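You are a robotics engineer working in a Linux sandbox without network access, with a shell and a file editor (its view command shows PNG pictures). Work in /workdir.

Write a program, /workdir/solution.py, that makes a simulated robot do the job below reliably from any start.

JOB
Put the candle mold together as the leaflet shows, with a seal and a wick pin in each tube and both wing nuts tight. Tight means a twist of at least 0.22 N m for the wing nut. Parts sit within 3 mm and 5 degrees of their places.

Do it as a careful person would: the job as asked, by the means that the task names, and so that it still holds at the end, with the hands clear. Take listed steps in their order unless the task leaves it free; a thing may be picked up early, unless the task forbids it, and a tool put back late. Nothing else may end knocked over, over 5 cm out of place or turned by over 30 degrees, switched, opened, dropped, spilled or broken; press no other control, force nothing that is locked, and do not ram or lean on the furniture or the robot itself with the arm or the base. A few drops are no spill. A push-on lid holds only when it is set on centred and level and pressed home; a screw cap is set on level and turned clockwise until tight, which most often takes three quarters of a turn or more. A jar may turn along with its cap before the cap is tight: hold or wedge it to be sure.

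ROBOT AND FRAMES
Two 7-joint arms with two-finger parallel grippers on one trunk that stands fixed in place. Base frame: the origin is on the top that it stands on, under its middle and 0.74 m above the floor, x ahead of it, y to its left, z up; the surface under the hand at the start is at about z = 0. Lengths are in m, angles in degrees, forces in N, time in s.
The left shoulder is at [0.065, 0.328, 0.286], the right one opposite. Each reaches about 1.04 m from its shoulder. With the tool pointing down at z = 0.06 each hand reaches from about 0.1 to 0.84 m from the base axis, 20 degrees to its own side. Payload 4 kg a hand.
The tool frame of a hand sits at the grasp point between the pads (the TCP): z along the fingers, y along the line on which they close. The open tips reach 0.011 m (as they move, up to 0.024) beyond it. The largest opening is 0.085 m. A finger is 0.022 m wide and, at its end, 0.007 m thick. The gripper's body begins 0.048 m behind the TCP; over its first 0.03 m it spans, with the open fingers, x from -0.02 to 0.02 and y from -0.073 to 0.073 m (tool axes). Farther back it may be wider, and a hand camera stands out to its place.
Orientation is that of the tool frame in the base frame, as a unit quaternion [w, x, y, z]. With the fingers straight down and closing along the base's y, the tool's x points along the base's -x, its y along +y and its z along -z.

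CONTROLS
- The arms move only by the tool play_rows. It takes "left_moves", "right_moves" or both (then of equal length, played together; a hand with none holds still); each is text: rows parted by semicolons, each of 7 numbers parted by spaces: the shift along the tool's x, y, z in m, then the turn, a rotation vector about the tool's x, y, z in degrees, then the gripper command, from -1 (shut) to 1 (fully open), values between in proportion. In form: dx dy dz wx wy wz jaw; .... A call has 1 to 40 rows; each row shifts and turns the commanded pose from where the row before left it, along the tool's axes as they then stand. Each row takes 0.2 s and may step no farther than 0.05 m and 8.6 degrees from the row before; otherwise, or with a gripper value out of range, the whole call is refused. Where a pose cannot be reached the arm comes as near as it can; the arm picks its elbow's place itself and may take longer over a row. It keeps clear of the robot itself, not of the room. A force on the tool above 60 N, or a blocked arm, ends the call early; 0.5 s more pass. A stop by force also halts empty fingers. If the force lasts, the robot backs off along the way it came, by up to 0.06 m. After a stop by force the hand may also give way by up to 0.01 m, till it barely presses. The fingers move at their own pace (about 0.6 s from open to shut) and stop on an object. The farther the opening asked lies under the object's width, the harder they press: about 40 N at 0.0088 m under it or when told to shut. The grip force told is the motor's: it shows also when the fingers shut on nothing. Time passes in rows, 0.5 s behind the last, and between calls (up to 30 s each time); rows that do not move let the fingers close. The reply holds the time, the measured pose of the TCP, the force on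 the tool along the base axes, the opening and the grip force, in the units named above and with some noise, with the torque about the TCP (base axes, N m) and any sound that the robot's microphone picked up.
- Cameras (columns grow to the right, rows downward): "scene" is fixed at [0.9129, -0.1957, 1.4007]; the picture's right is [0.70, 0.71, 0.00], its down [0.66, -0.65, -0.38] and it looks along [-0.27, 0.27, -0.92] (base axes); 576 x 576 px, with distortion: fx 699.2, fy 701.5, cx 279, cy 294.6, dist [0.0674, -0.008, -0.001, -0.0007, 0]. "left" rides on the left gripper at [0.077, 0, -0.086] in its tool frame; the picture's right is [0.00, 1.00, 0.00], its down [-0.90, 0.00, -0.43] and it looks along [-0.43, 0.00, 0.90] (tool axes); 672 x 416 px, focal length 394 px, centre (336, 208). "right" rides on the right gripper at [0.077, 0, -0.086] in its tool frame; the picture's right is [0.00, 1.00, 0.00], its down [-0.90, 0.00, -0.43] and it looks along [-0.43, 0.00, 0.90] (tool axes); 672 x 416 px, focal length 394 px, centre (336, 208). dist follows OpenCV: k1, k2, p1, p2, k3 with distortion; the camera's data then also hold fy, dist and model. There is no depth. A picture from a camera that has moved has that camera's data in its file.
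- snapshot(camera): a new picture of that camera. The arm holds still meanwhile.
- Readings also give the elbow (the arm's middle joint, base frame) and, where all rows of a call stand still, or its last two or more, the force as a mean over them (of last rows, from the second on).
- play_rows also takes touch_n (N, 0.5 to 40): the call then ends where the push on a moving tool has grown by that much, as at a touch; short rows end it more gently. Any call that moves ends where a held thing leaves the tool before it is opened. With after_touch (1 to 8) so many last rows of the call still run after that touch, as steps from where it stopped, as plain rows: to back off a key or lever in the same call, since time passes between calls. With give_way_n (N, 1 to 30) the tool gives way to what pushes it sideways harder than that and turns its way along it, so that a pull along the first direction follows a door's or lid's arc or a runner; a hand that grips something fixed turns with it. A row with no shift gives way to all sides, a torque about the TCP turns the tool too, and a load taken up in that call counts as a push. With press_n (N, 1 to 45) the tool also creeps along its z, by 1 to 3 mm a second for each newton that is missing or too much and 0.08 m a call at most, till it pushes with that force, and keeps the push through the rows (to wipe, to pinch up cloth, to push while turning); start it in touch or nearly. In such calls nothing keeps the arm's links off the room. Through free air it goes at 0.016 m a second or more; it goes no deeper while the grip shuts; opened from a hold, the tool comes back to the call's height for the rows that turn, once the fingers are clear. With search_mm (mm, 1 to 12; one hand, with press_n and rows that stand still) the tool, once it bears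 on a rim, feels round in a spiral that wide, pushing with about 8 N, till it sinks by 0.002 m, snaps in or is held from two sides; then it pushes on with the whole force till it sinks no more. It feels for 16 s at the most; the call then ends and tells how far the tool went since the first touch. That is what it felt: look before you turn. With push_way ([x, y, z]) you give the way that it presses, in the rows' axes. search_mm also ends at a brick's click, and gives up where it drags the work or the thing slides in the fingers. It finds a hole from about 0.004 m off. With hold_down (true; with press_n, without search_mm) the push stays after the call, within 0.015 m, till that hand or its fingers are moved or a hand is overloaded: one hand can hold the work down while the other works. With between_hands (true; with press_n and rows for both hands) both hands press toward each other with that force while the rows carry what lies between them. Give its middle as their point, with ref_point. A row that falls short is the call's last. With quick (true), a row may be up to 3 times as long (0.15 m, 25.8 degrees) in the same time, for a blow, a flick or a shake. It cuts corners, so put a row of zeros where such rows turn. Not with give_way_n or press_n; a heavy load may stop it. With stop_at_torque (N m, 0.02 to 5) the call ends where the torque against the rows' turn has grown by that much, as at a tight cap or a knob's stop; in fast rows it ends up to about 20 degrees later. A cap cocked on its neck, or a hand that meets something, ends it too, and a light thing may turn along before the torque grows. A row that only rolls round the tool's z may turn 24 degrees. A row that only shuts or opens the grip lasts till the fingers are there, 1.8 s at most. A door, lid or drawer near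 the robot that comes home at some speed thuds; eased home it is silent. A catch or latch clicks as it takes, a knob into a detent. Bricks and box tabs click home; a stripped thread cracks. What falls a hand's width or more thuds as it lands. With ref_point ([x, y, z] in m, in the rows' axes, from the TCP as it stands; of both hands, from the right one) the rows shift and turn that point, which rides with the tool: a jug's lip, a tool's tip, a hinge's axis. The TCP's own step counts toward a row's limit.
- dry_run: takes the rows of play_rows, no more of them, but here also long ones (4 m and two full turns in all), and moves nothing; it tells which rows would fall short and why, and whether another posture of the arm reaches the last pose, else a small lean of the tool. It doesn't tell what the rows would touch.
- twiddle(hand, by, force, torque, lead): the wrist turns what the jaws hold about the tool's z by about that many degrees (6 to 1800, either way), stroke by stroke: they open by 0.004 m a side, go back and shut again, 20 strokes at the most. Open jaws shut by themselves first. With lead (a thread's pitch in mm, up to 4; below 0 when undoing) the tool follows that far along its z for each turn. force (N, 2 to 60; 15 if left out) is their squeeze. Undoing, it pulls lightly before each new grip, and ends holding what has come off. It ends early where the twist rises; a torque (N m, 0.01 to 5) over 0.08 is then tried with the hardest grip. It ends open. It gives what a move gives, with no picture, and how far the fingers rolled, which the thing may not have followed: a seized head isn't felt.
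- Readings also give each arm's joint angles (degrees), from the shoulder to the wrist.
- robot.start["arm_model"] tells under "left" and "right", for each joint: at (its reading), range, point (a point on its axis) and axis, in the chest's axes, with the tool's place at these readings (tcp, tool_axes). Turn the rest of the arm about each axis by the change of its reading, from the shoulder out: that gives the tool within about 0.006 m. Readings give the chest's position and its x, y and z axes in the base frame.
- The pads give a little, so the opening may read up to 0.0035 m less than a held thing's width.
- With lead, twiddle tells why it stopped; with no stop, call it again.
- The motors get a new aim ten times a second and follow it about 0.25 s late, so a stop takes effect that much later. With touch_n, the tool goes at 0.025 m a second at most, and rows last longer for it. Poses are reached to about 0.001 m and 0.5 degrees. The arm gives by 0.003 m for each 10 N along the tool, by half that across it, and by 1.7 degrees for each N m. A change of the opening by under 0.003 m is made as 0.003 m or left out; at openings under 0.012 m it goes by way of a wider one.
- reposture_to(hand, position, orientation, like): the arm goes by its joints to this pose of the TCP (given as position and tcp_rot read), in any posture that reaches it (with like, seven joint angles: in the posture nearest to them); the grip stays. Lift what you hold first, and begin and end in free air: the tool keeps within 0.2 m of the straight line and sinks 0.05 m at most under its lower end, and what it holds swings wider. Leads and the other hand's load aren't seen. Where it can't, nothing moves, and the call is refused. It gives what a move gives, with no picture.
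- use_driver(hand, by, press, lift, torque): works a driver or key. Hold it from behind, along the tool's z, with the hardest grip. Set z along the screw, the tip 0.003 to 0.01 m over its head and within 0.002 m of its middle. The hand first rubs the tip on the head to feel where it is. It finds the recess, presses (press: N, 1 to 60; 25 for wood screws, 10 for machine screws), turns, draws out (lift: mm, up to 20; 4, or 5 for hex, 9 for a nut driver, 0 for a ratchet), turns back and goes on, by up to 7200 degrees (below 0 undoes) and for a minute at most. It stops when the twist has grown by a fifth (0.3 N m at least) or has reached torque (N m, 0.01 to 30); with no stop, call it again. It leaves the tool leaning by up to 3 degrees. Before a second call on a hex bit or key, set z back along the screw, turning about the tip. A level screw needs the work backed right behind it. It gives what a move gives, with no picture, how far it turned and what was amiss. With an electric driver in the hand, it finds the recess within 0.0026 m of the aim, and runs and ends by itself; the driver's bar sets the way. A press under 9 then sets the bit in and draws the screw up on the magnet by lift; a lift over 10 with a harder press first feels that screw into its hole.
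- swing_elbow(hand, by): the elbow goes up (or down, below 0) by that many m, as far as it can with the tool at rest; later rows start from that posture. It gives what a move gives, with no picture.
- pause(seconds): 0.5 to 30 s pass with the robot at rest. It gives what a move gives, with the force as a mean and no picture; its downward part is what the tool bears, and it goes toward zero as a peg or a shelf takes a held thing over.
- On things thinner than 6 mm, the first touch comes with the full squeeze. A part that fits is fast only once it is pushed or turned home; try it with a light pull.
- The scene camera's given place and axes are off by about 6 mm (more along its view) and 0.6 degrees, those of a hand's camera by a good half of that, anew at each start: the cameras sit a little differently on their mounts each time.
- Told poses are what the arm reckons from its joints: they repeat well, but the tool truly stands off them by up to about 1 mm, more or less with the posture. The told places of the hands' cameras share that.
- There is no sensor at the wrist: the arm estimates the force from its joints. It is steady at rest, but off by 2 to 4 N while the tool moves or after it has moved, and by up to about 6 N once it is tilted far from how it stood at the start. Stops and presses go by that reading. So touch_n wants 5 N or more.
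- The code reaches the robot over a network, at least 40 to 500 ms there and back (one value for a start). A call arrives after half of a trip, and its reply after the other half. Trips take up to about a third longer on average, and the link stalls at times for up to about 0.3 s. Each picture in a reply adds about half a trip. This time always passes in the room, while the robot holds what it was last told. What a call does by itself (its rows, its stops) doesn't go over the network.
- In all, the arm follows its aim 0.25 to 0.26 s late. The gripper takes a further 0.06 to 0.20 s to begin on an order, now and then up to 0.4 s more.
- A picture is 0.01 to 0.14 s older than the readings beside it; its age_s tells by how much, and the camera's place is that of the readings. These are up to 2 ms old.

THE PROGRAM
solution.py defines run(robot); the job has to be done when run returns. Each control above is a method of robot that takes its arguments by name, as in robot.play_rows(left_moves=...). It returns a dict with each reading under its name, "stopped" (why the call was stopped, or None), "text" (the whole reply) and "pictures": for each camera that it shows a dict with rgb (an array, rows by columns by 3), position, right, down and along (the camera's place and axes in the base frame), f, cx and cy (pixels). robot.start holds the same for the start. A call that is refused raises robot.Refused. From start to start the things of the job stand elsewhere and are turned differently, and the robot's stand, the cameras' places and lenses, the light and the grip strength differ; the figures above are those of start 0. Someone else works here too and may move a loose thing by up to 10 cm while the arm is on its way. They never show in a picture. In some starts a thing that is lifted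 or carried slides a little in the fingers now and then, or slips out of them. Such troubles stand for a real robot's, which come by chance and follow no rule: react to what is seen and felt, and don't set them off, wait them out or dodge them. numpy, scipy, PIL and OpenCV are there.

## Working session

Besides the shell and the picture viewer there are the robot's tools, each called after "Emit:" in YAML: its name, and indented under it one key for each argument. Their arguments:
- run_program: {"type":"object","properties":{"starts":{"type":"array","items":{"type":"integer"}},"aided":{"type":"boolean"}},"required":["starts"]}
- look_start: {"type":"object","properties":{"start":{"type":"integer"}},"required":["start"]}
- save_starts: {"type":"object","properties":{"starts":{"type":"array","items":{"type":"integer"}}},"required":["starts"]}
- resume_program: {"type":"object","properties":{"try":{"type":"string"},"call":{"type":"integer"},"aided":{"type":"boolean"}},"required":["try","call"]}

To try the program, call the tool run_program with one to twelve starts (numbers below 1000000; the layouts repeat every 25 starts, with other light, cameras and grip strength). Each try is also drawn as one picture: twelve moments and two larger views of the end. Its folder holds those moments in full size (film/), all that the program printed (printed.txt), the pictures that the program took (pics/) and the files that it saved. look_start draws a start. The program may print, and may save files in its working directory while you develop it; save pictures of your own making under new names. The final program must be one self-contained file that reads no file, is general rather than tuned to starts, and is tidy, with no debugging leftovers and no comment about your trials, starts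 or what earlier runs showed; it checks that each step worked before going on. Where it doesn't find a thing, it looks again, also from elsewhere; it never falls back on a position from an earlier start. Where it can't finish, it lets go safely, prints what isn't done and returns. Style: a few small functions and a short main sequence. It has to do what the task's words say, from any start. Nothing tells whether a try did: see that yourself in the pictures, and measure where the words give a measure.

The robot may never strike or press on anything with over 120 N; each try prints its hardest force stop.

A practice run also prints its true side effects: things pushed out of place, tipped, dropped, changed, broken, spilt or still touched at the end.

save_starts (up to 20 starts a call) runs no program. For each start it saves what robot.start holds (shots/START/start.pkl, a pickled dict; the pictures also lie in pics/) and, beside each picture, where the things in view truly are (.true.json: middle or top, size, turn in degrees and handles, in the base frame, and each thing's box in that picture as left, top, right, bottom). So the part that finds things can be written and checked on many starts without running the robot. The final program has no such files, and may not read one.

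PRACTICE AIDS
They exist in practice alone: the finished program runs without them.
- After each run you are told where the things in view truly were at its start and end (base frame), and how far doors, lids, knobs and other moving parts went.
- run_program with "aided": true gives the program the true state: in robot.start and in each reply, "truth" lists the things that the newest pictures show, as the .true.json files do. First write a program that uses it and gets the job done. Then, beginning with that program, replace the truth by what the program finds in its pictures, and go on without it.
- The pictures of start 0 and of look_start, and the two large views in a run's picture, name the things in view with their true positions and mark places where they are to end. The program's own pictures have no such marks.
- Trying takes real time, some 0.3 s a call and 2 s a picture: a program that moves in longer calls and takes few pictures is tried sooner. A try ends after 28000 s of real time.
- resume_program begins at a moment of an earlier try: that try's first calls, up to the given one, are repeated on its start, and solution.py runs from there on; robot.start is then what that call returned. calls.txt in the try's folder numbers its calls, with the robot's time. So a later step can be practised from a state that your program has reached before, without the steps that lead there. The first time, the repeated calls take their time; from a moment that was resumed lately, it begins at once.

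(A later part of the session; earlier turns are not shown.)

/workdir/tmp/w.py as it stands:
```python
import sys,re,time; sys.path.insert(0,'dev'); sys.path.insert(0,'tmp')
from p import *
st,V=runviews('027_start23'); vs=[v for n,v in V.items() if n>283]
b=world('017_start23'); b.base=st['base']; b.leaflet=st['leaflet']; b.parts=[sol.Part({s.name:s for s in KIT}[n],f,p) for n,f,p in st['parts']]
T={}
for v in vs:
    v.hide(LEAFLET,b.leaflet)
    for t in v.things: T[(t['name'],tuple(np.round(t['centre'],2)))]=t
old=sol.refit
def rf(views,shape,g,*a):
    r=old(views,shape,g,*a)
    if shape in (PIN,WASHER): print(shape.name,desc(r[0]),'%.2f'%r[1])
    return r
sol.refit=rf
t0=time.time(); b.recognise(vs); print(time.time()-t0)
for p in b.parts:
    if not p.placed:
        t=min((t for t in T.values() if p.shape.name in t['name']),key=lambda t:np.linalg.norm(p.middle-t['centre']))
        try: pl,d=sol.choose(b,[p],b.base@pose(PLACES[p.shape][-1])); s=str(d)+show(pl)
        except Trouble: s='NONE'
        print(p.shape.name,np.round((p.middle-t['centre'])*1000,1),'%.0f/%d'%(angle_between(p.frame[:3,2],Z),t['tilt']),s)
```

Emit:
run_program:
  starts: [21,1,40,10]
  aided: true

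```text
start 21: the program ran to its end; ended at 2559 s after 1186 calls; force stops 0; side effects: none; picture: runs/028_start21/film.png
truly, at the start (base frame, m): mold tube middle [0.203, -0.257, 0.019], turned -48.0 degrees; rubber seal middle [0.166, -0.073, 0.018], turned -9.0 degrees; wick pin middle [0.355, -0.061, 0.077], turned 42.0 degrees; rubber seal middle [0.343, -0.225, 0.018], turned 7.0 degrees; wick pin middle [0.295, -0.117, 0.077], turned 42.0 degrees; mold tube middle [0.621, 0.383, 0.059], turned 11.0 degrees; rubber seal middle [0.752, 0.077, 0.009], turned -14.0 degrees; wick pin middle [0.676, 0.224, 0.077], turned 42.0 degrees; mold tube middle [0.786, 0.364, 0.059], turned 138.0 degrees; rubber seal middle [0.722, 0.403, 0.018], turned -149.0 degrees; wick pin middle [0.735, 0.277, 0.077], turned 42.0 degrees; pouring pan middle [0.555, 0.035, 0.025], turned 42.0 degrees; fiber washer middle [0.808, 0.293, 0.021], turned 42.0 degrees; wing nut middle [0.264, -0.011, 0.015], turned 57.0 degrees; wing nut middle [0.862, 0.212, 0.007], turned -3.0 degrees; candle mold leaflet middle [0.284, 0.272, 0.133], turned 44.0 degrees
truly, at the end (base frame, m): mold tube middle [0.544, 0.178, 0.076], turned 141.0 degrees; wick pin middle [0.458, 0.1, 0.091], turned 56.0 degrees; mold tube middle [0.458, 0.102, 0.076], turned -68.0 degrees; wick pin middle [0.416, 0.063, 0.091], turned 70.0 degrees; mold tube middle [0.414, 0.063, 0.076], turned -92.0 degrees; rubber seal middle [0.545, 0.178, 0.032], turned 24.0 degrees; wick pin middle [0.499, 0.14, 0.091], turned 26.0 degrees; mold tube middle [0.501, 0.14, 0.076], turned 141.0 degrees; wick pin middle [0.545, 0.177, 0.091], turned -177.0 degrees; pouring pan middle [0.48, 0.12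, 0.134], turned 41.0 degrees; fiber washer middle [0.376, 0.029, 0.132], turned 137.0 degrees; fiber washer middle [0.583, 0.212, 0.132], turned 75.0 degrees; wing nut middle [0.376, 0.029, 0.145], turned -106.0 degrees; wing nut middle [0.583, 0.212, 0.145], turned 108.0 degrees
Trying again: chaos.
Trying again: chaos.
Trying again: the left arm was stopped: stopped in row 4 (left hand): the held thing left the tool; the commanded pose is now the measured one.
Trying again: chaos.
The mold is together and both wing nuts are tight.

start 1: the program ran to its end; ended at 2461 s after 1393 calls; force stops 0; side effects: mold washer1 is still touched; picture: runs/028_start1/film.png
truly, at the start (base frame, m): mold tube middle [0.299, -0.023, 0.059], turned 54.0 degrees; rubber seal middle [0.243, -0.078, 0.018], turned -49.0 degrees; wick pin middle [0.368, -0.071, 0.077], turned 54.0 degrees; mold tube middle [0.144, -0.223, 0.05], turned 157.0 degrees; rubber seal middle [0.37, -0.17, 0.018], turned -139.0 degrees; wick pin middle [0.322, -0.139, 0.077], turned 54.0 degrees; mold tube middle [0.76, 0.278, 0.059], turned 52.0 degrees; rubber seal middle [0.864, 0.289, 0.009], turned -19.0 degrees; wick pin middle [0.619, 0.278, 0.077], turned 54.0 degrees; mold tube middle [0.607, 0.501, 0.059], turned 99.0 degrees; rubber seal middle [0.672, 0.123, 0.013], turned 139.0 degrees; wick pin middle [0.664, 0.342, 0.077], turned 54.0 degrees; pouring pan middle [0.542, 0.067, 0.025], turned 54.0 degrees; fiber washer middle [0.311, -0.211, 0.021], turned 54.0 degrees; fiber washer middle [0.732, 0.373, 0.021], turned 54.0 degrees; wing nut middle [0.184, -0.11, 0.015], turned -56.0 degrees
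truly, at the end (base frame, m): mold tube middle [0.396, 0.065, 0.076], turned 11.0 degrees; wick pin middle [0.429, 0.109, 0.091], turned 68.0 degrees; mold tube middle [0.463, 0.16, 0.076], turned 170.0 degrees; wick pin middle [0.467, 0.158, 0.091], turned 101.0 degrees; mold tube middle [0.497, 0.207, 0.076], turned -53.0 degrees; wick pin middle [0.4, 0.065, 0.091], turned 26.0 degrees; mold tube middle [0.43, 0.113, 0.076], turned -24.0 degrees; wick pin middle [0.501, 0.207, 0.091], turned 70.0 degrees; pouring pan middle [0.446, 0.136, 0.134], turned 54.0 degrees; fiber washer middle [0.366, 0.024, 0.132], turned 22.0 degrees; fiber washer middle [0.526, 0.242, 0.169], turned 142.0 degrees; wing nut middle [0.183, -0.11, 0.015], turned -55.0 degrees; wing nut middle [0.56, 0.442, 0.015], turned 72.0 degrees; candle mold base middle [0.446, 0.136, 0.076], turned 55.0 degrees; candle mold board middle [0.471, 0.119, 0.02], turned 55.0 degrees; candle mold leaflet middle [0.249, 0.267, 0.133], turned 54.0 degrees
Trying again: the seal is not where it was.
Trying again: chaos.
Trying again: chaos.
Trying again: the left arm was stopped: stopped in row 4 (left hand): the arm was blocked; the commanded pose is now the measured one.
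Trying again: the left arm was stopped: stopped in row 4 (left hand): the held thing left the tool; the commanded pose is now the measured one.
Trying again: the tube does not go into its place.
Trying again: the tube is not to be seen in its place.
Trying again: chaos.
Trying again: the washer does not go into its place.
Trying again: the washer does not go into its place.
CRASH                                                                              ~~~~^^^^^^^^^^^^^^^^^^^^
  File "solution.py", line 1584, in persist
    back_off(bench)
    ~~~~~~~~^^^^^^^
  File "solution.py", line 1722, in limited
    if _G['troubles']>LIMIT: raise RuntimeError('too many troubles')
                             ^^^^^^^^^^^^^^^^^^^^^^^^^^^^^^^^^^^^^^^
RuntimeError: too many troubles

start 40: the program ran to its end; ended at 3130 s after 1339 calls; force stops 0; side effects: none; picture: runs/028_start40/film.png
truly, at the start (base frame, m): mold tube middle [0.239, -0.048, 0.059], turned -89.0 degrees; rubber seal middle [0.064, -0.155, 0.009], turned -69.0 degrees; wick pin middle [0.289, -0.089, 0.077], turned 44.0 degrees; mold tube middle [0.171, -0.084, 0.059], turned 44.0 degrees; rubber seal middle [0.114, -0.219, 0.009], turned -15.0 degrees; wick pin middle [0.231, -0.147, 0.077], turned 44.0 degrees; mold tube middle [0.512, 0.306, 0.059], turned -179.0 degrees; rubber seal middle [0.732, 0.15, 0.013], turned 119.0 degrees; wick pin middle [0.599, 0.208, 0.077], turned 44.0 degrees; mold tube middle [0.492, 0.417, 0.019], turned 43.0 degrees; rubber seal middle [0.805, 0.185, 0.009], turned 139.0 degrees; wick pin middle [0.656, 0.262, 0.077], turned 44.0 degrees; pouring pan middle [0.503, 0.014, 0.025], turned -122.0 degrees; fiber washer middle [0.207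, -0.216, 0.021], turned 44.0 degrees; fiber washer middle [0.728, 0.281, 0.021], turned 44.0 degrees; wing nut middle [0.286, -0.2, 0.015], turned 87.0 degrees
truly, at the end (base frame, m): mold tube middle [0.239, -0.048, 0.059], turned -89.0 degrees; rubber seal middle [0.385, 0.077, 0.034], turned 74.0 degrees; wick pin middle [0.289, -0.089, 0.077], turned 44.0 degrees; mold tube middle [0.171, -0.084, 0.059], turned 44.0 degrees; rubber seal middle [0.342, 0.037, 0.032], turned -41.0 degrees; wick pin middle [0.231, -0.147, 0.077], turned 44.0 degrees; mold tube middle [0.512, 0.306, 0.059], turned -179.0 degrees; rubber seal middle [0.65, 0.137, 0.018], turned 166.0 degrees; wick pin middle [0.599, 0.208, 0.077], turned 43.0 degrees; mold tube middle [0.492, 0.417, 0.019], turned 43.0 degrees; rubber seal middle [0.427, 0.117, 0.032], turned 169.0 degrees; wick pin middle [0.656, 0.263, 0.077], turned 44.0 degrees; pouring pan middle [0.503, 0.014, 0.025], turned -122.0 degrees; fiber washer middle [0.207, -0.216, 0.021], turned 44.0 degrees; fiber washer middle [0.728, 0.281, 0.021], turned 44.0 degrees; wing nut middle [0.286, -0.2, 0.015], turned 87.0 degrees
Trying again: chaos.
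Trying again: the fingers did not get hold of the seal.
Trying again: the seal does not come to lie so that it can be fitted.
Trying again: the seal does not come to lie so that it can be fitted.
Trying again: the seal does not come to lie so that it can be fitted.
Trying again: the seal does not come to lie so that it can be fitted.
Trying again: the seal does not come to lie so that it can be fitted.
Trying again: the seal does not come to lie so that it can be fitted.
Not finished: the seal does not come to lie so that it can be fitted. Not fitted: 1 x seal. Not fitted: 4 x wick pin. Not fitted: 4 x tube. Not fitted: 1 x pan. Not fitted: 2 x washer. Not fitted: 2 x wing nut.

start 10: the program ran to its end; ended at 2156 s after 1129 calls; force stops 0; side effects: none; picture: runs/028_start10/film.png
truly, at the start (base frame, m): mold tube middle [0.245, -0.051, 0.059], turned -174.0 degrees; rubber seal middle [0.163, -0.149, 0.018], turned -99.0 degrees; wick pin middle [0.364, -0.114, 0.077], turned 53.0 degrees; mold tube middle [0.265, -0.148, 0.059], turned 117.0 degrees; rubber seal middle [0.34, -0.323, 0.018], turned 88.0 degrees; mold tube middle [0.694, 0.384, 0.059], turned 102.0 degrees; rubber seal middle [0.572, 0.426, 0.018], turned -122.0 degrees; wick pin middle [0.621, 0.23, 0.077], turned 53.0 degrees; mold tube middle [0.795, 0.373, 0.05], turned 53.0 degrees; rubber seal middle [0.64, 0.465, 0.013], turned 107.0 degrees; wick pin middle [0.668, 0.293, 0.077], turned 53.0 degrees; pouring pan middle [0.563, -0.028, 0.02], turned -125.0 degrees; fiber washer middle [0.736, 0.323, 0.021], turned 53.0 degrees; wing nut middle [0.792, 0.296, 0.015], turned -134.0 degrees; candle mold base middle [0.448, 0.089, 0.076], turned 53.0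 degrees; candle mold board middle [0.472, 0.071, 0.02], turned 53.0 degrees
truly, at the end (base frame, m): mold tube middle [0.432, 0.066, 0.076], turned -95.0 degrees; wick pin middle [0.502, 0.161, 0.091], turned 79.0 degrees; mold tube middle [0.397, 0.019, 0.076], turned 100.0 degrees; wick pin middle [0.43, 0.065, 0.091], turned 84.0 degrees; mold tube middle [0.466, 0.113, 0.076], turned 100.0 degrees; wick pin middle [0.395, 0.019, 0.091], turned 23.0 degrees; mold tube middle [0.501, 0.159, 0.076], turned 86.0 degrees; wick pin middle [0.465, 0.111, 0.091], turned 37.0 degrees; pouring pan middle [0.45, 0.09, 0.134], turned -127.0 degrees; fiber washer middle [0.367, -0.022, 0.132], turned -6.0 degrees; fiber washer middle [0.532, 0.2, 0.132], turned 47.0 degrees; wing nut middle [0.531, 0.2, 0.145], turned 102.0 degrees; wing nut middle [0.366, -0.021, 0.145], turned -115.0 degrees
Trying again: chaos.
Trying again: the left arm was stopped: stopped in row 1 (left hand): the held thing left the tool; the commanded pose is now the measured one.
Trying again: the seal is not where it was.
Trying again: chaos.
Trying again: chaos.
The mold is together and both wing nuts are tight.
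```

```bash
cd /workdir && wc -l src/*.py && ls runs | tail -12 && cat dev/mk.sh dev/s.sh dev/tr.sh
```

```text
   96 src/a_basics.py
  118 src/b_shapes.py
  206 src/c_vision.py
  170 src/d_find.py
  302 src/e_arm.py
  153 src/f_bench.py
  189 src/g_plan.py
  380 src/h_steps.py
 1614 total
024_start5
024_start7
025_start23
026_start27
026_start32
026_start33
026_start49
027_start23
028_start1
028_start10
028_start21
028_start40
#!/bin/bash
# mk.sh [run call]: dev build, optionally resuming from a saved state
cd /workdir
cat src/*.py dev/h.py dev/w.py > solution.py
if [ -n "$1" ]; then echo "STATE=($2,'$(base64 -w0 runs/$1/state_$2.pkl)')" >> solution.py; fi
python -m pyflakes solution.py 2>/dev/null | head; python -c "import ast;ast.parse(open('solution.py').read())"
#!/bin/bash
# s.sh RUN [from] : compact dev log
sed -e 's/; the commanded pose.*//' -e 's/play_rows stopped: stopped in //' -e "s/{'force': \([0-9]*\), 'pace': [0-9.]*}/f\1/" -e 's/\[ */[/g' -e 's/ *\]/]/g' -e 's/  */ /g' -e 's/-\?0\.\([] ]\)/0\1/g' /workdir/runs/$1/dev.txt | grep -v "force on the tool changed" | awk '!($3=="choose" && seen[$4 $5 $6 $7 $8 $9]++)' | cut -c1-190
#!/bin/bash
# tr.sh RUN [before]: the lines that lead to each trouble
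bash /workdir/dev/s.sh $1 | grep -v " install TROUBLE\| stroke [0-9]\| offset_of_mold\|tighten TROUBLE" | grep -B${2:-5} "back_off" | grep -v back_off | cut -c1-160
```

```bash
cd /workdir && cat src/g_plan.py
```

```text
# ---------------------------------------------------------------- choosing how to take a part

@dataclass(eq=False)
class Hold:
    """The pads close on a width at a height on an axis, that spot lying at one of depths behind their tips (mm)."""
    height: float
    depths: tuple
    width: float
    squeeze: float = 0.0
    spins: tuple = (90,)
    leans: tuple = (0, 165)
    slides: tuple = (0, 4, -4, 7, -7)
    axis: np.ndarray = field(default_factory=pose)
    rough: bool = False

    def grip(self, spin, lean, slide, depth):
        """A pose of the tool in the part's frame; slide is how far off the pads' middle the spot lies."""
        tool = self.axis @ tool_pose(Z * self.height * MM, spin, lean)
        return tool @ pose([slide * MM, 0, depth * MM - tip_reach(self.width * MM)])

    def grips(self):
        """Lists (cost, grip), the plainest first."""
        leans = [lean for lean in np.arange(-165, 166, 7.5) if self.leans[0] <= abs(lean) <= self.leans[1]]
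        choices = product(self.spins, leans, self.slides, self.depths)
        return sorted(((abs(lean) / 15 + abs(slide) / 4.5 + 1.5 * self.depths.index(depth),
                        self.grip(spin, lean, slide, depth)) for spin, lean, slide, depth in choices), key=lambda item: item[0])

    def has(self, opening):
        """Whether this opening of the shut fingers tells that they hold the part."""
        return max(self.width - (13 if self.rough else 4.5), 2) < opening / MM < self.width + (16 if self.rough else 3)


HOLDS = {SEAL: Hold(10.8, (3.8, 2), 34.6, 31), PIN: Hold(127.8, (7.3, 5, 3), 12.8), TUBE: Hold(87.5, (12.5, 7), 40),
         PAN: Hold(8.5, (6.5, 4.3), 54, spins=(0,), leans=(0, 30)), WASHER: Hold(1.75, (4, 1.05), 24, leans=(0, 30)),
         NUT: Hold(17, (4.8, 2.6), 2.8, spins=(0,), leans=(0, 0))}
WING_TIPS = Hold(16.5, (11, 5), 36, leans=(0, 45))
FINGER_TIPS = Hold(17.5, (0,), 0, leans=(0, 30))
LYING = {SEAL: 100, PIN: 88, TUBE: 90}


def under(nut, height):
    """A level frame, given in the nut's, on the ground under a point of its axis and with y along the wings."""
    spot = [*carry(nut.frame, Z * height * MM)[:2], lowest(NUT, nut.frame)]
    return inverse(nut.frame) @ pose(spot) @ turn(Z, heading(nut.frame[:3, 0]) + 90)


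def across_wings(nut, aslant=True):
    """The hold on a nut's wing tips; held aslant, a lying nut can be tipped up."""
    if not is_lying(nut.frame):
        return WING_TIPS
    leans, slides = ((15, 30), (6.5, -6.5)) if aslant else ((0, 0), (0, 4, -4, 7, -7))
    return Hold(4, (1.3, -0.5), 36, spins=(0, 180), leans=leans, slides=slides, axis=under(nut, 16.5))


def end_to_end(nut):
    """A rough hold along a lying nut's axis, good enough to shift it."""
    return Hold(7, (6.2, 3.7, 1.2, -1.8, -3.8), 22, spins=(90, 270, 75, 105, 255, 285), leans=(0, 45),
                axis=under(nut, 11), rough=True)


@dataclass
class Stance:
    """A part's pose, the opening with which the fingers come or go there, and how easy that is."""
    ease: float
    frame: np.ndarray
    gap: float


@dataclass
class Plan:
    ease: float
    arm: Arm
    part: Part
    hold: Hold
    grip: np.ndarray
    start: Stance
    end: Stance


def alike(shape, frame):
    """The poses in which the shape looks just as it does in this one."""
    frames = [frame @ turn(Z, spin) for spin in range(0, 360, 180 if shape in (PAN, NUT) else 15)]
    return frames + [frame @ pose(2 * shape.middle) @ turn(X, 180) for frame in frames if shape in (TUBE, WASHER)]


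def stances(arm, frames, hold, grip, ground, play=-0.4 * MM):
    """Yields a stance for each of the frames at which the hand has room, when raised by play."""
    for frame in frames:
        tool = shifted(frame @ grip, Z * play)
        if tool[2, 2] > -0.48 or not arm.reaches(tool):
            continue
        for extra, cost in ((16, 0), (8, 1.5)):
            gap = (hold.width + extra) * MM
            room = ground.clearance(np.vstack([carry(tool, hand_cloud(hold.width * MM, gap)), arm.links(tool)]))
            if room and arm.reaches(shifted(tool, Z * max(CEILING + HEADROOM - frame[2, 3], 0.03))):
                yield Stance(np.log2(min(room / MM, 14)) - cost - arm.dislike(tool), frame, gap)
                break


def easiest(options):
    return max(filter(None, options), key=lambda option: option.ease, default=None)


def best_plan(bench, part, hold, ends=None):
    """The easiest way to take a part and to let it go at one of ends(arm, grip, ground); None if there is none."""
    ground, best = bench.ground(without=part), None
    for (cost, grip), (rank, arm) in product(hold.grips(), enumerate(bench.arms)):
        cost, bar = cost + 2 * rank, best.ease if best else -np.inf
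        start = 7 - cost > bar and easiest(stances(arm, alike(part.shape, part.frame), hold, grip, ground))
        if start and start.ease + 3.5 - cost > bar:
            end = easiest(ends(arm, grip, ground)) if ends else start
            if end and start.ease + end.ease - cost > bar:
                best = Plan(start.ease + end.ease - cost, arm, part, hold, grip, start, end)
    return best


def plan_seating(bench, part, goal):
    """A plan that takes the part straight to its place."""
    hold = HOLDS[part.shape]
    frames = [frame for frame in alike(part.shape, goal) if frame[2, 2] > 0]
    play = (7 if part.shape is WASHER else 2.5) * MM
    return best_plan(bench, part, hold, lambda arm, grip, ground: stances(arm, frames, hold, grip, ground, play))


def free_spots(bench, part):
    """Roomy spots on the board, the best first."""
    ground, spots = bench.ground(without=part), carry(bench.base, patch((-350, 350), (-135, 75), 0, 29, 8))
    around = lathe((0, 1), (13, 1), (26, 1), (40, 35), (50, 35), steps=16)
    spots = [spot for spot in spots if ground.clearance(spot + around) and apart(spot, part.middle) > 0.03]
    return sorted(spots, key=lambda spot: apart(spot, bench.base[:3, 3]) - 10 * ground.clearance(spot + around)
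                  - 10 * ground.clearance(spot + lathe((80, 50))))[:30]


def tipped(shape, frame, tilt):
    """The pose of a lying shape after it has been tipped to this tilt and set down over the origin."""
    axis = frame[:3, 2]
    frame = turn(np.cross(axis, Z), angle_between(axis, Z) - tilt) @ pose(axes=frame[:3, :3]) @ pose(-shape.middle)
    return shifted(frame, -Z * lowest(shape, frame))


def on_free_spots(bench, part, rests, step=30):
    """Lists (cost, pose) for these poses over the origin, moved to the free spots and turned in steps."""
    ground, cloud = bench.ground(without=part), part_cloud(part.shape)
    choices = product(enumerate(free_spots(bench, part)), enumerate(rests), range(0, 360, step))
    poses = [(rank / 12 + k / 2, pose(spot) @ turn(Z, degrees) @ rest) for (rank, spot), (k, rest), degrees in choices]
    return [(cost, frame) for cost, frame in poses if ground.clearance(carry(frame, cloud) + MM * Z) > 0.005]


def plan_shifting(bench, part, hold, poses):
    """A plan that sets the part down in one of these (cost, pose)."""
    def ends(arm, grip, ground):
        best = -np.inf
        for cost, frame in sorted(poses, key=lambda item: item[0]):
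            if best < 3 - cost:
                for stance in stances(arm, alike(part.shape, frame), hold, grip, ground, 1.5 * MM):
                    best = max(best, stance.ease - cost)
                    yield Stance(stance.ease - cost, stance.frame, stance.gap)

    return best_plan(bench, part, hold, ends)


def plan_standing(bench, part):
    """A plan that stands the part up; a lying nut is tipped up so far that it settles on its foot."""
    shape = part.shape
    hold = across_wings(part) if shape is NUT else HOLDS[shape]
    if shape is NUT and is_lying(part.frame):
        rests = [tipped(NUT, part.frame, tilt) for tilt in (30, 37)]
    else:
        rests = [] if shape is PIN else [resting(shape, 0)]
    return plan_shifting(bench, part, hold, on_free_spots(bench, part, rests, 30 if shape in (PAN, NUT) else 360))


def plan_laying(bench, part):
    """A plan that lays the part where there is room to take it aslant."""
    shape, ground, poses = part.shape, bench.ground(without=part), []
    if shape is NUT and is_lying(part.frame):
        rest, holds, later = tipped(NUT, part.frame, 97), [across_wings(part, aslant=False), end_to_end(part)], WING_TIPS
    elif shape in LYING:
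        rest, holds, later = resting(shape, LYING[shape]), [HOLDS[shape]], HOLDS[shape]
    else:
        return None
    for cost, frame in on_free_spots(bench, part, [rest]):
        handy = easiest(stance for side in (-1, 1) for stance in stances(
            bench.arms[0], [frame, frame @ turn(Z, 180)], later, later.grip(90, 52.5 * side, -7 * side, 0), ground, 8 * MM))
        if handy:
            poses.append((cost + 3 - handy.ease, frame))
    return easiest(plan_shifting(bench, part, hold, poses) for hold in holds)
```

```bash
cd /workdir && cat src/h_steps.py
```

```text
# ---------------------------------------------------------------- handling a part

@dataclass(frozen=True)
class Way:
    """How a part goes in (mm over its place): where to look, where it meets its guide, where it counts as in."""
    look: float
    guide: float
    home: float


WAYS = {SEAL: Way(28, 5, 3.8), PIN: Way(32, 17.5, 4), TUBE: Way(36, 14.5, 4), PAN: Way(39, 16, 4),
        WASHER: Way(38, 12.5, 8.5), NUT: Way(28, 8.5, 11)}
PROBES = MM * np.array([(0, 0, 0), (0, 0, 0), (2, 0, 0), (-2, 0, 0), (0, 2, 0), (0, -2, 0), (4, 0, 0), (-4, 0, 0)])


def skim_floor(arm, width):
    """Feels for the ground just below, and stays where the tips will graze it once they are shut to this width."""
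    start, stretch = arm.pose, tip_reach(width) - tip_reach(arm.opening)
    above = arm.feel(shifted(start, -Z * (stretch + 6 * MM)), force=6, pace=0.001)
    arm.move(shifted(start, Z * max(above - 7.5 * MM, -3.5 * MM)), pace=0.005)


def grasp(bench, plan):
    """Comes down to the part, looks once more from close by and shuts the fingers on it."""
    arm, part = plan.arm, plan.part
    bench.use(arm)
    part.frame, arm.gap = plan.start.frame, plan.start.gap
    arm.travel(shifted(part.frame @ plan.grip, 0.035 * Z), bench.ground())
    arm.lower(shifted(part.frame @ plan.grip, 0.035 * Z))
    if not part.placed:
        bench.inspect(part, [arm.look()], tilt=3)
    tool = part.frame @ plan.grip
    arm.lower(tool)
    if carry(part.frame @ plan.hold.axis, Z * plan.hold.height * MM)[2] < bench.floor(part.shape)(part.middle) + 8.5 * MM:
        skim_floor(arm, plan.hold.width * MM)
    arm.jaws(plan.hold.squeeze * MM)
    if not plan.hold.has(arm.opening):
        arm.mishaps.append(tool)
        raise Trouble(f"the fingers did not get hold of the {part.shape.name}")
    arm.load, arm.grip, arm.plan = part, inverse(arm.pose) @ part.frame, plan


def check_load(arm):
    """Measures how the part sits in the fingers; returns the picture, with the part hidden."""
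    view, shape = arm.look(), arm.load.shape
    slips = [((1.5, 0.7, 1.5), 0.3, 6), ((6, 0.7, 6), 0.3, 22)] + [((4, 0.7, 4), (0.3, 8, 0.3), 22)] * (shape is not PIN)
    frame, share = first_good([locate([view], shape, arm.pose @ arm.grip, *slip, arm.pose) for slip in slips])
    if share < 0.3:
        raise Trouble(f"the {shape.name} is not in the fingers as it was")
    arm.grip = inverse(arm.pose) @ frame
    view.hide(shape.solids + shape.trim, frame)
    return view


def bring(bench, arm, frame):
    """Lifts the part and carries it to a safe height over this pose."""
    arm.lift(0.04)
    arm.travel(frame @ inverse(arm.grip), bench.ground())


def let_go(arm, gap):
    """Opens the fingers and draws them up, clear of the part."""
    part = arm.load
    part.frame, arm.load = arm.pose @ arm.grip, None
    arm.jaws(gap)
    arm.lift(0.04)


def set_down(arm, stance):
    """Sets the held part down in about this stance."""
    tool = stance.frame @ inverse(arm.grip)
    arm.lower(shifted(tool, 0.012 * Z))
    arm.feel(shifted(tool, -MM * Z), force=6, pace=0.002)
    let_go(arm, stance.gap)


def offset_of_mold(bench, view, shape, goal):
    """How far the place for a part lies from where it was thought, by a landmark in the picture."""
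    if shape is PAN:
        return np.zeros(3)
    if shape is PIN:
        mark, frame = SEAL, pose(goal[:3, 3])
    elif shape in (WASHER, NUT):
        mark, frame = STUD, pose([*goal[:2, 3], bench.base[2, 3] + 0.116])
    else:
        mark, frame = BASE, bench.base
    found, share = locate([view], mark, frame, (1.5, 1.5, 0), 0, 5)
    return (found - frame)[:3, 3] * (share > 0.4)


def insert(bench, arm, goal):
    """Lowers the held part into its place; where it catches, it looks again and tries a little aside."""
    shape, way = arm.load.shape, WAYS[arm.load.shape]
    for probe in PROBES:
        arm.lower(shifted(goal @ inverse(arm.grip), way.look * MM * Z))
        offset = offset_of_mold(bench, check_load(arm), shape, goal)
        tool = shifted(goal @ inverse(arm.grip), offset + arm.pose[:3, :3] @ probe)
        arm.settle(shifted(tool, max(way.look - 14, way.guide + 5) * MM * Z))
        if arm.feel(shifted(tool, -2 * MM * Z), force=6, pace=0.0015) < (way.home + 2) * MM:
            return
        arm.move(shifted(tool, way.look * MM * Z), pace=0.01)
    raise Trouble(f"the {shape.name} does not go into its place")


def slip_over_pin(bench, arm, goal):
    """Lowers a tube's mouth past the head of its wick pin, halfway to where that leans."""
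    heads = [carry(pin.frame, Z * PIN.height) - goal[:3, 3] for pin in bench.having(PIN, placed=True)]
    arm.lower(shifted(goal @ inverse(arm.grip), min(heads, key=np.linalg.norm) * (0.5, 0.5, 0.85)))


def sits(views, part, goal):
    """Whether the pictures show the part in this place; if so, it counts as placed."""
    frame, share = fit_in_place(views, part.shape, goal)
    sideways, height = apart(frame[:3, 3], goal[:3, 3]), frame[2, 3] - goal[2, 3]
    if share > 0.45 and sideways < 3 * MM and abs(height) < WAYS[part.shape].home * MM:
        part.frame, part.placed = frame, True
        return True
    return False


def confirm(bench, part, goal, arm=None):
    """Makes sure that the part sits in its place: at a glance from where the arm stands, else from two sides."""
    top = carry(goal, Z * part.shape.height)
    if not (arm and sits([arm.look()], part, goal) or sits(bench.close_views(top), part, goal)):
        raise Trouble(f"the {part.shape.name} is not to be seen in its place")


def plan_touching(bench, part, hold):
    plan = best_plan(bench, part, hold)
    if plan is None:
        raise Trouble(f"no hand gets at the {part.shape.name}")
    bench.use(plan.arm)
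    return plan


def rub(arm, radius):
    """Presses down while circling about where the tool stands."""
    circles = [shifted(arm.pose, carry(turn(Z, 30 * k), X * radius * min(k / 8, 1, (32 - k) / 8))) for k in range(1, 33)]
    arm.play(arm.rows(circles) + [STILL] * 3, press_n=12, push_way=(-Z @ arm.pose[:3, :3]).tolist())


def press_home(bench, seal):
    """Works a seal down into its cup with the shut finger tips."""
    seal.frame = bench.place_of(seal)
    plan = plan_touching(bench, seal, FINGER_TIPS)
    arm, tool = plan.arm, plan.start.frame @ plan.grip
    arm.gap = 0.0
    arm.travel(tool, bench.ground())
    arm.lower(shifted(tool, 0.02 * Z))
    for radius in (3, 4.5):
        arm.move(shifted(tool, 0.008 * Z))
        arm.feel(shifted(tool, -0.01 * Z), pace=0.002)
        rub(arm, radius * MM)
        height = carry(arm.pose, hand_cloud(0.0))[:, 2].min() - seal.frame[2, 3] - SEAL.height
        if height < 0:
            break
    arm.lift(0.045)
    arm.jaws(0.05)
    if height > MM:
        raise Trouble("the seal does not go home")
    confirm(bench, seal, seal.frame, arm)


def straighten(bench, pin):
    """Pushes a leaning pin's head just past upright, which levers its foot to the middle of the seal."""
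    upright, arm = bench.place_of(pin), None
    for _ in range(4):
        confirm(bench, pin, upright, arm)
        lean = carry(pin.frame, Z * PIN.height) - carry(upright, Z * PIN.height)
        tools = [tool_pose(carry(upright, Z * (PIN.height + 0.017)), heading(lean) + side) for side in (-90, 90)]
        options = [(arm, tool) for arm in bench.arms for tool in sorted(tools, key=lambda tool: abs(arm.polar(tool)[5]))
                   if arm.reaches(tool)]
        if np.linalg.norm(lean) < 4.8 * MM or not options:
            return
        (arm, tool), play = options[0], 4 * MM
        bench.use(arm)
        arm.gap = HOLDS[PIN].width * MM + 2 * play
        arm.travel(shifted(tool, lean), bench.ground())
        arm.lower(shifted(tool, lean))
        arm.move(shifted(tool, -unit(lean) * (play + 3 * MM)), pace=0.002)
        arm.lift(0.035)


# ---------------------------------------------------------------- the wing nuts

PITCH = 1.25 * MM
TIGHT = 0.4


def rolls(degrees, step, sink=0.0):
    count = int(np.ceil(abs(degrees) / step))
    return [np.array([0, 0, sink, 0, 0, degrees]) / count] * count


def start_thread(arm):
    """Turns the nut onto its stud under a light push, and tells by a light pull whether the thread took."""
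    start = arm.pose
    arm.play(rolls(270, 15) + [STILL], press_n=4)
    turned_on = pose([*start[:2, 3], arm.pose[2, 3]], arm.pose[:3, :3])
    rise = arm.feel(shifted(turned_on, 0.012 * Z), force=10, pace=0.001) + 0.012
    if not arm.stopped or rise > 4 * MM:
        return False
    arm.move(turned_on)
    return True


def stroke(arm, centre, most=180):
    """Turns the nut on as far as the wrist goes, after a new grip where need be; centre sinks with it."""
    if arm.polar(arm.pose)[5] < -45:
        arm.jaws(0.043)
        for _ in range(2):
            arm.play(rolls(-90, 23) + [STILL])
            arm.raise_elbow()
        arm.move(pose(centre, (aligning(arm.pose[:3, 2], -Z) @ arm.pose)[:3, :3]))
        arm.jaws(0.0)
    if not HOLDS[NUT].has(arm.opening):
        raise Trouble("the fingers lost the wing nut")
    before = arm.polar(arm.pose)[5]
    degrees = min(before + 115, 180, most)
    arm.play(rolls(degrees, 8, PITCH * degrees / 360) + [STILL], stop_at_torque=TIGHT)
    degrees = before - arm.polar(arm.pose)[5]
    centre[2] -= PITCH * degrees / 360
    return degrees


def resists(arm):
    """Whether the nut has stopped the wrist or pried the fingers apart; either takes more twist than is asked for."""
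    return "torque" in (arm.stopped or "") or arm.opening > 7 * MM


def run_down(arm):
    """Turns a started nut down until it nearly meets its washer."""
    centre, left = arm.pose[:3, 3].copy(), 5 * 360
    while left > 10:
        left -= stroke(arm, centre, left)
        if arm.stopped or resists(arm):
            break


def screw_tight(arm):
    """Turns the held nut until it twice resists with a firm twist."""
    centre = arm.pose[:3, 3].copy()
    for _ in range(24):
        stroke(arm, centre)
        if resists(arm):
            arm.play(rolls(20, 3) + [STILL], stop_at_torque=TIGHT)
            if resists(arm):
                return
    raise Trouble("the wing nut does not get tight")


def tighten(bench, nut):
    """Screws a nut tight and makes sure that it has come all the way down."""
    goal = bench.place_of(nut)
    confirm(bench, nut, goal)
    plan = plan_touching(bench, nut, HOLDS[NUT])
    grasp(bench, plan)
    screw_tight(plan.arm)
    let_go(plan.arm, max(plan.end.gap, plan.arm.opening + 0.01))
    confirm(bench, nut, goal)
    if nut.frame[2, 3] > goal[2, 3] + 3.5 * MM:
        raise Trouble("the wing nut is not down on its washer")


# ---------------------------------------------------------------- the job

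def choose(bench, parts, goal):
    """A plan for one of the parts, and whether it leads straight to the goal."""
    for detour, planner in enumerate((partial(plan_seating, goal=goal), plan_standing, plan_laying)):
        plan = easiest(planner(bench, part) for part in parts)
        if plan:
            return plan, not detour
    raise Trouble("no loose part of this kind is in sight and within reach")


def take(bench, shape, goal):
    """Takes a part so that it can go to the goal, after setting it down in a better pose where need be."""
    plan, _ = choose(bench, bench.having(shape, placed=False), goal)
    part = plan.part
    for _ in range(5):
        bench.inspect(part, bench.close_views(carry(part.frame, shape.solids[0].mean(axis=0)), plan.arm))
        plan, direct = choose(bench, [part], goal)
        grasp(bench, plan)
        if direct:
            return plan
        bring(bench, plan.arm, plan.end.frame)
        set_down(plan.arm, plan.end)
        part.frame = at_rest(shape, part.frame, bench.floor(shape))
    raise Trouble(f"the {shape.name} does not come to lie so that it can be fitted")


def seat(bench, plan):
    """Takes the held part to its place and leaves it there."""
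    arm, shape, goal = plan.arm, plan.part.shape, plan.end.frame
    if shape is NUT:
        goal = turned(goal, Z, 140 - arm.polar(goal @ plan.grip)[5], goal[:3, 3])
    for _ in range(4):
        bring(bench, arm, goal)
        check_load(arm)
        if shape is TUBE:
            slip_over_pin(bench, arm, goal)
        insert(bench, arm, goal)
        if shape is not NUT or start_thread(arm):
            break
    else:
        raise Trouble("the wing nut does not take the thread")
    if shape is NUT:
        run_down(arm)
    let_go(arm, plan.end.gap)


def install(bench, shape, goal):
    """Brings one part of this shape to a place in the mold; after trouble it first looks at everything anew."""
    top = carry(goal, Z * shape.height)
    if bench.in_doubt:
        part = Part(shape, goal)
        if sits(bench.close_views(top), part, goal):
            bench.parts.append(part)
        bench.survey()
        if part.placed:
            return
    plan = take(bench, shape, goal)
    seat(bench, plan)
    confirm(bench, plan.part, goal, plan.arm)


def back_off(bench):
    """Frees the hands after trouble: a loose part that is still held goes back where it came from."""
    for arm in bench.arms:
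        with suppress(Trouble):
            arm.play([STILL])
            if arm.load and not arm.load.placed and arm.plan.hold.has(arm.opening):
                bring(bench, arm, arm.plan.start.frame)
                set_down(arm, arm.plan.start)
        arm.load = None
        with suppress(Trouble):
            arm.jaws(max(arm.gap, min(arm.opening + 0.01, OPEN)))
            arm.lift(np.clip(bench.ground().rise(carry(arm.pose, arm.cloud())), 0, 0.04))
    bench.in_doubt = True


def persist(step, bench, *things):
    """Tries a step again and again, with free hands each time."""
    for tries_left in reversed(range(8)):
        try:
            return step(bench, *things)
        except (Trouble, bench.robot.Refused) as trouble:
            back_off(bench)
            if not tries_left:
                raise
            print(f"Trying again: {trouble}.")


def assemble(bench):
    """The leaflet's steps: each kind of part goes in, then its after-care follows."""
    after_care = {SEAL: [(press_home, SEAL)], TUBE: [(straighten, PIN)], NUT: [(tighten, NUT)] * 2 + [(straighten, PIN)]}
    for shape, places in PLACES.items():
        for place in places:
            persist(install, bench, shape, bench.base @ pose(place))
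        for step, kind in after_care.get(shape, ()):
            for part in bench.having(kind, placed=True):
                persist(step, bench, part)


def run(robot):
    bench = Bench(robot)
    try:
        for arm in bench.arms:
            arm.unwind()
        bench.get_bearings()
        assemble(bench)
        print("The mold is together and both wing nuts are tight.")
    except (Trouble, robot.Refused) as trouble:
        missing = {shape.name: count - len(bench.having(shape, placed=True)) for shape, count in KIT.items()}
        print(f"Not finished: {trouble}.", *(f"Not fitted: {count} x {name}." for name, count in missing.items() if count))
    if bench.base is not None:
        with suppress(Trouble, robot.Refused):
            bench.use(None)
```

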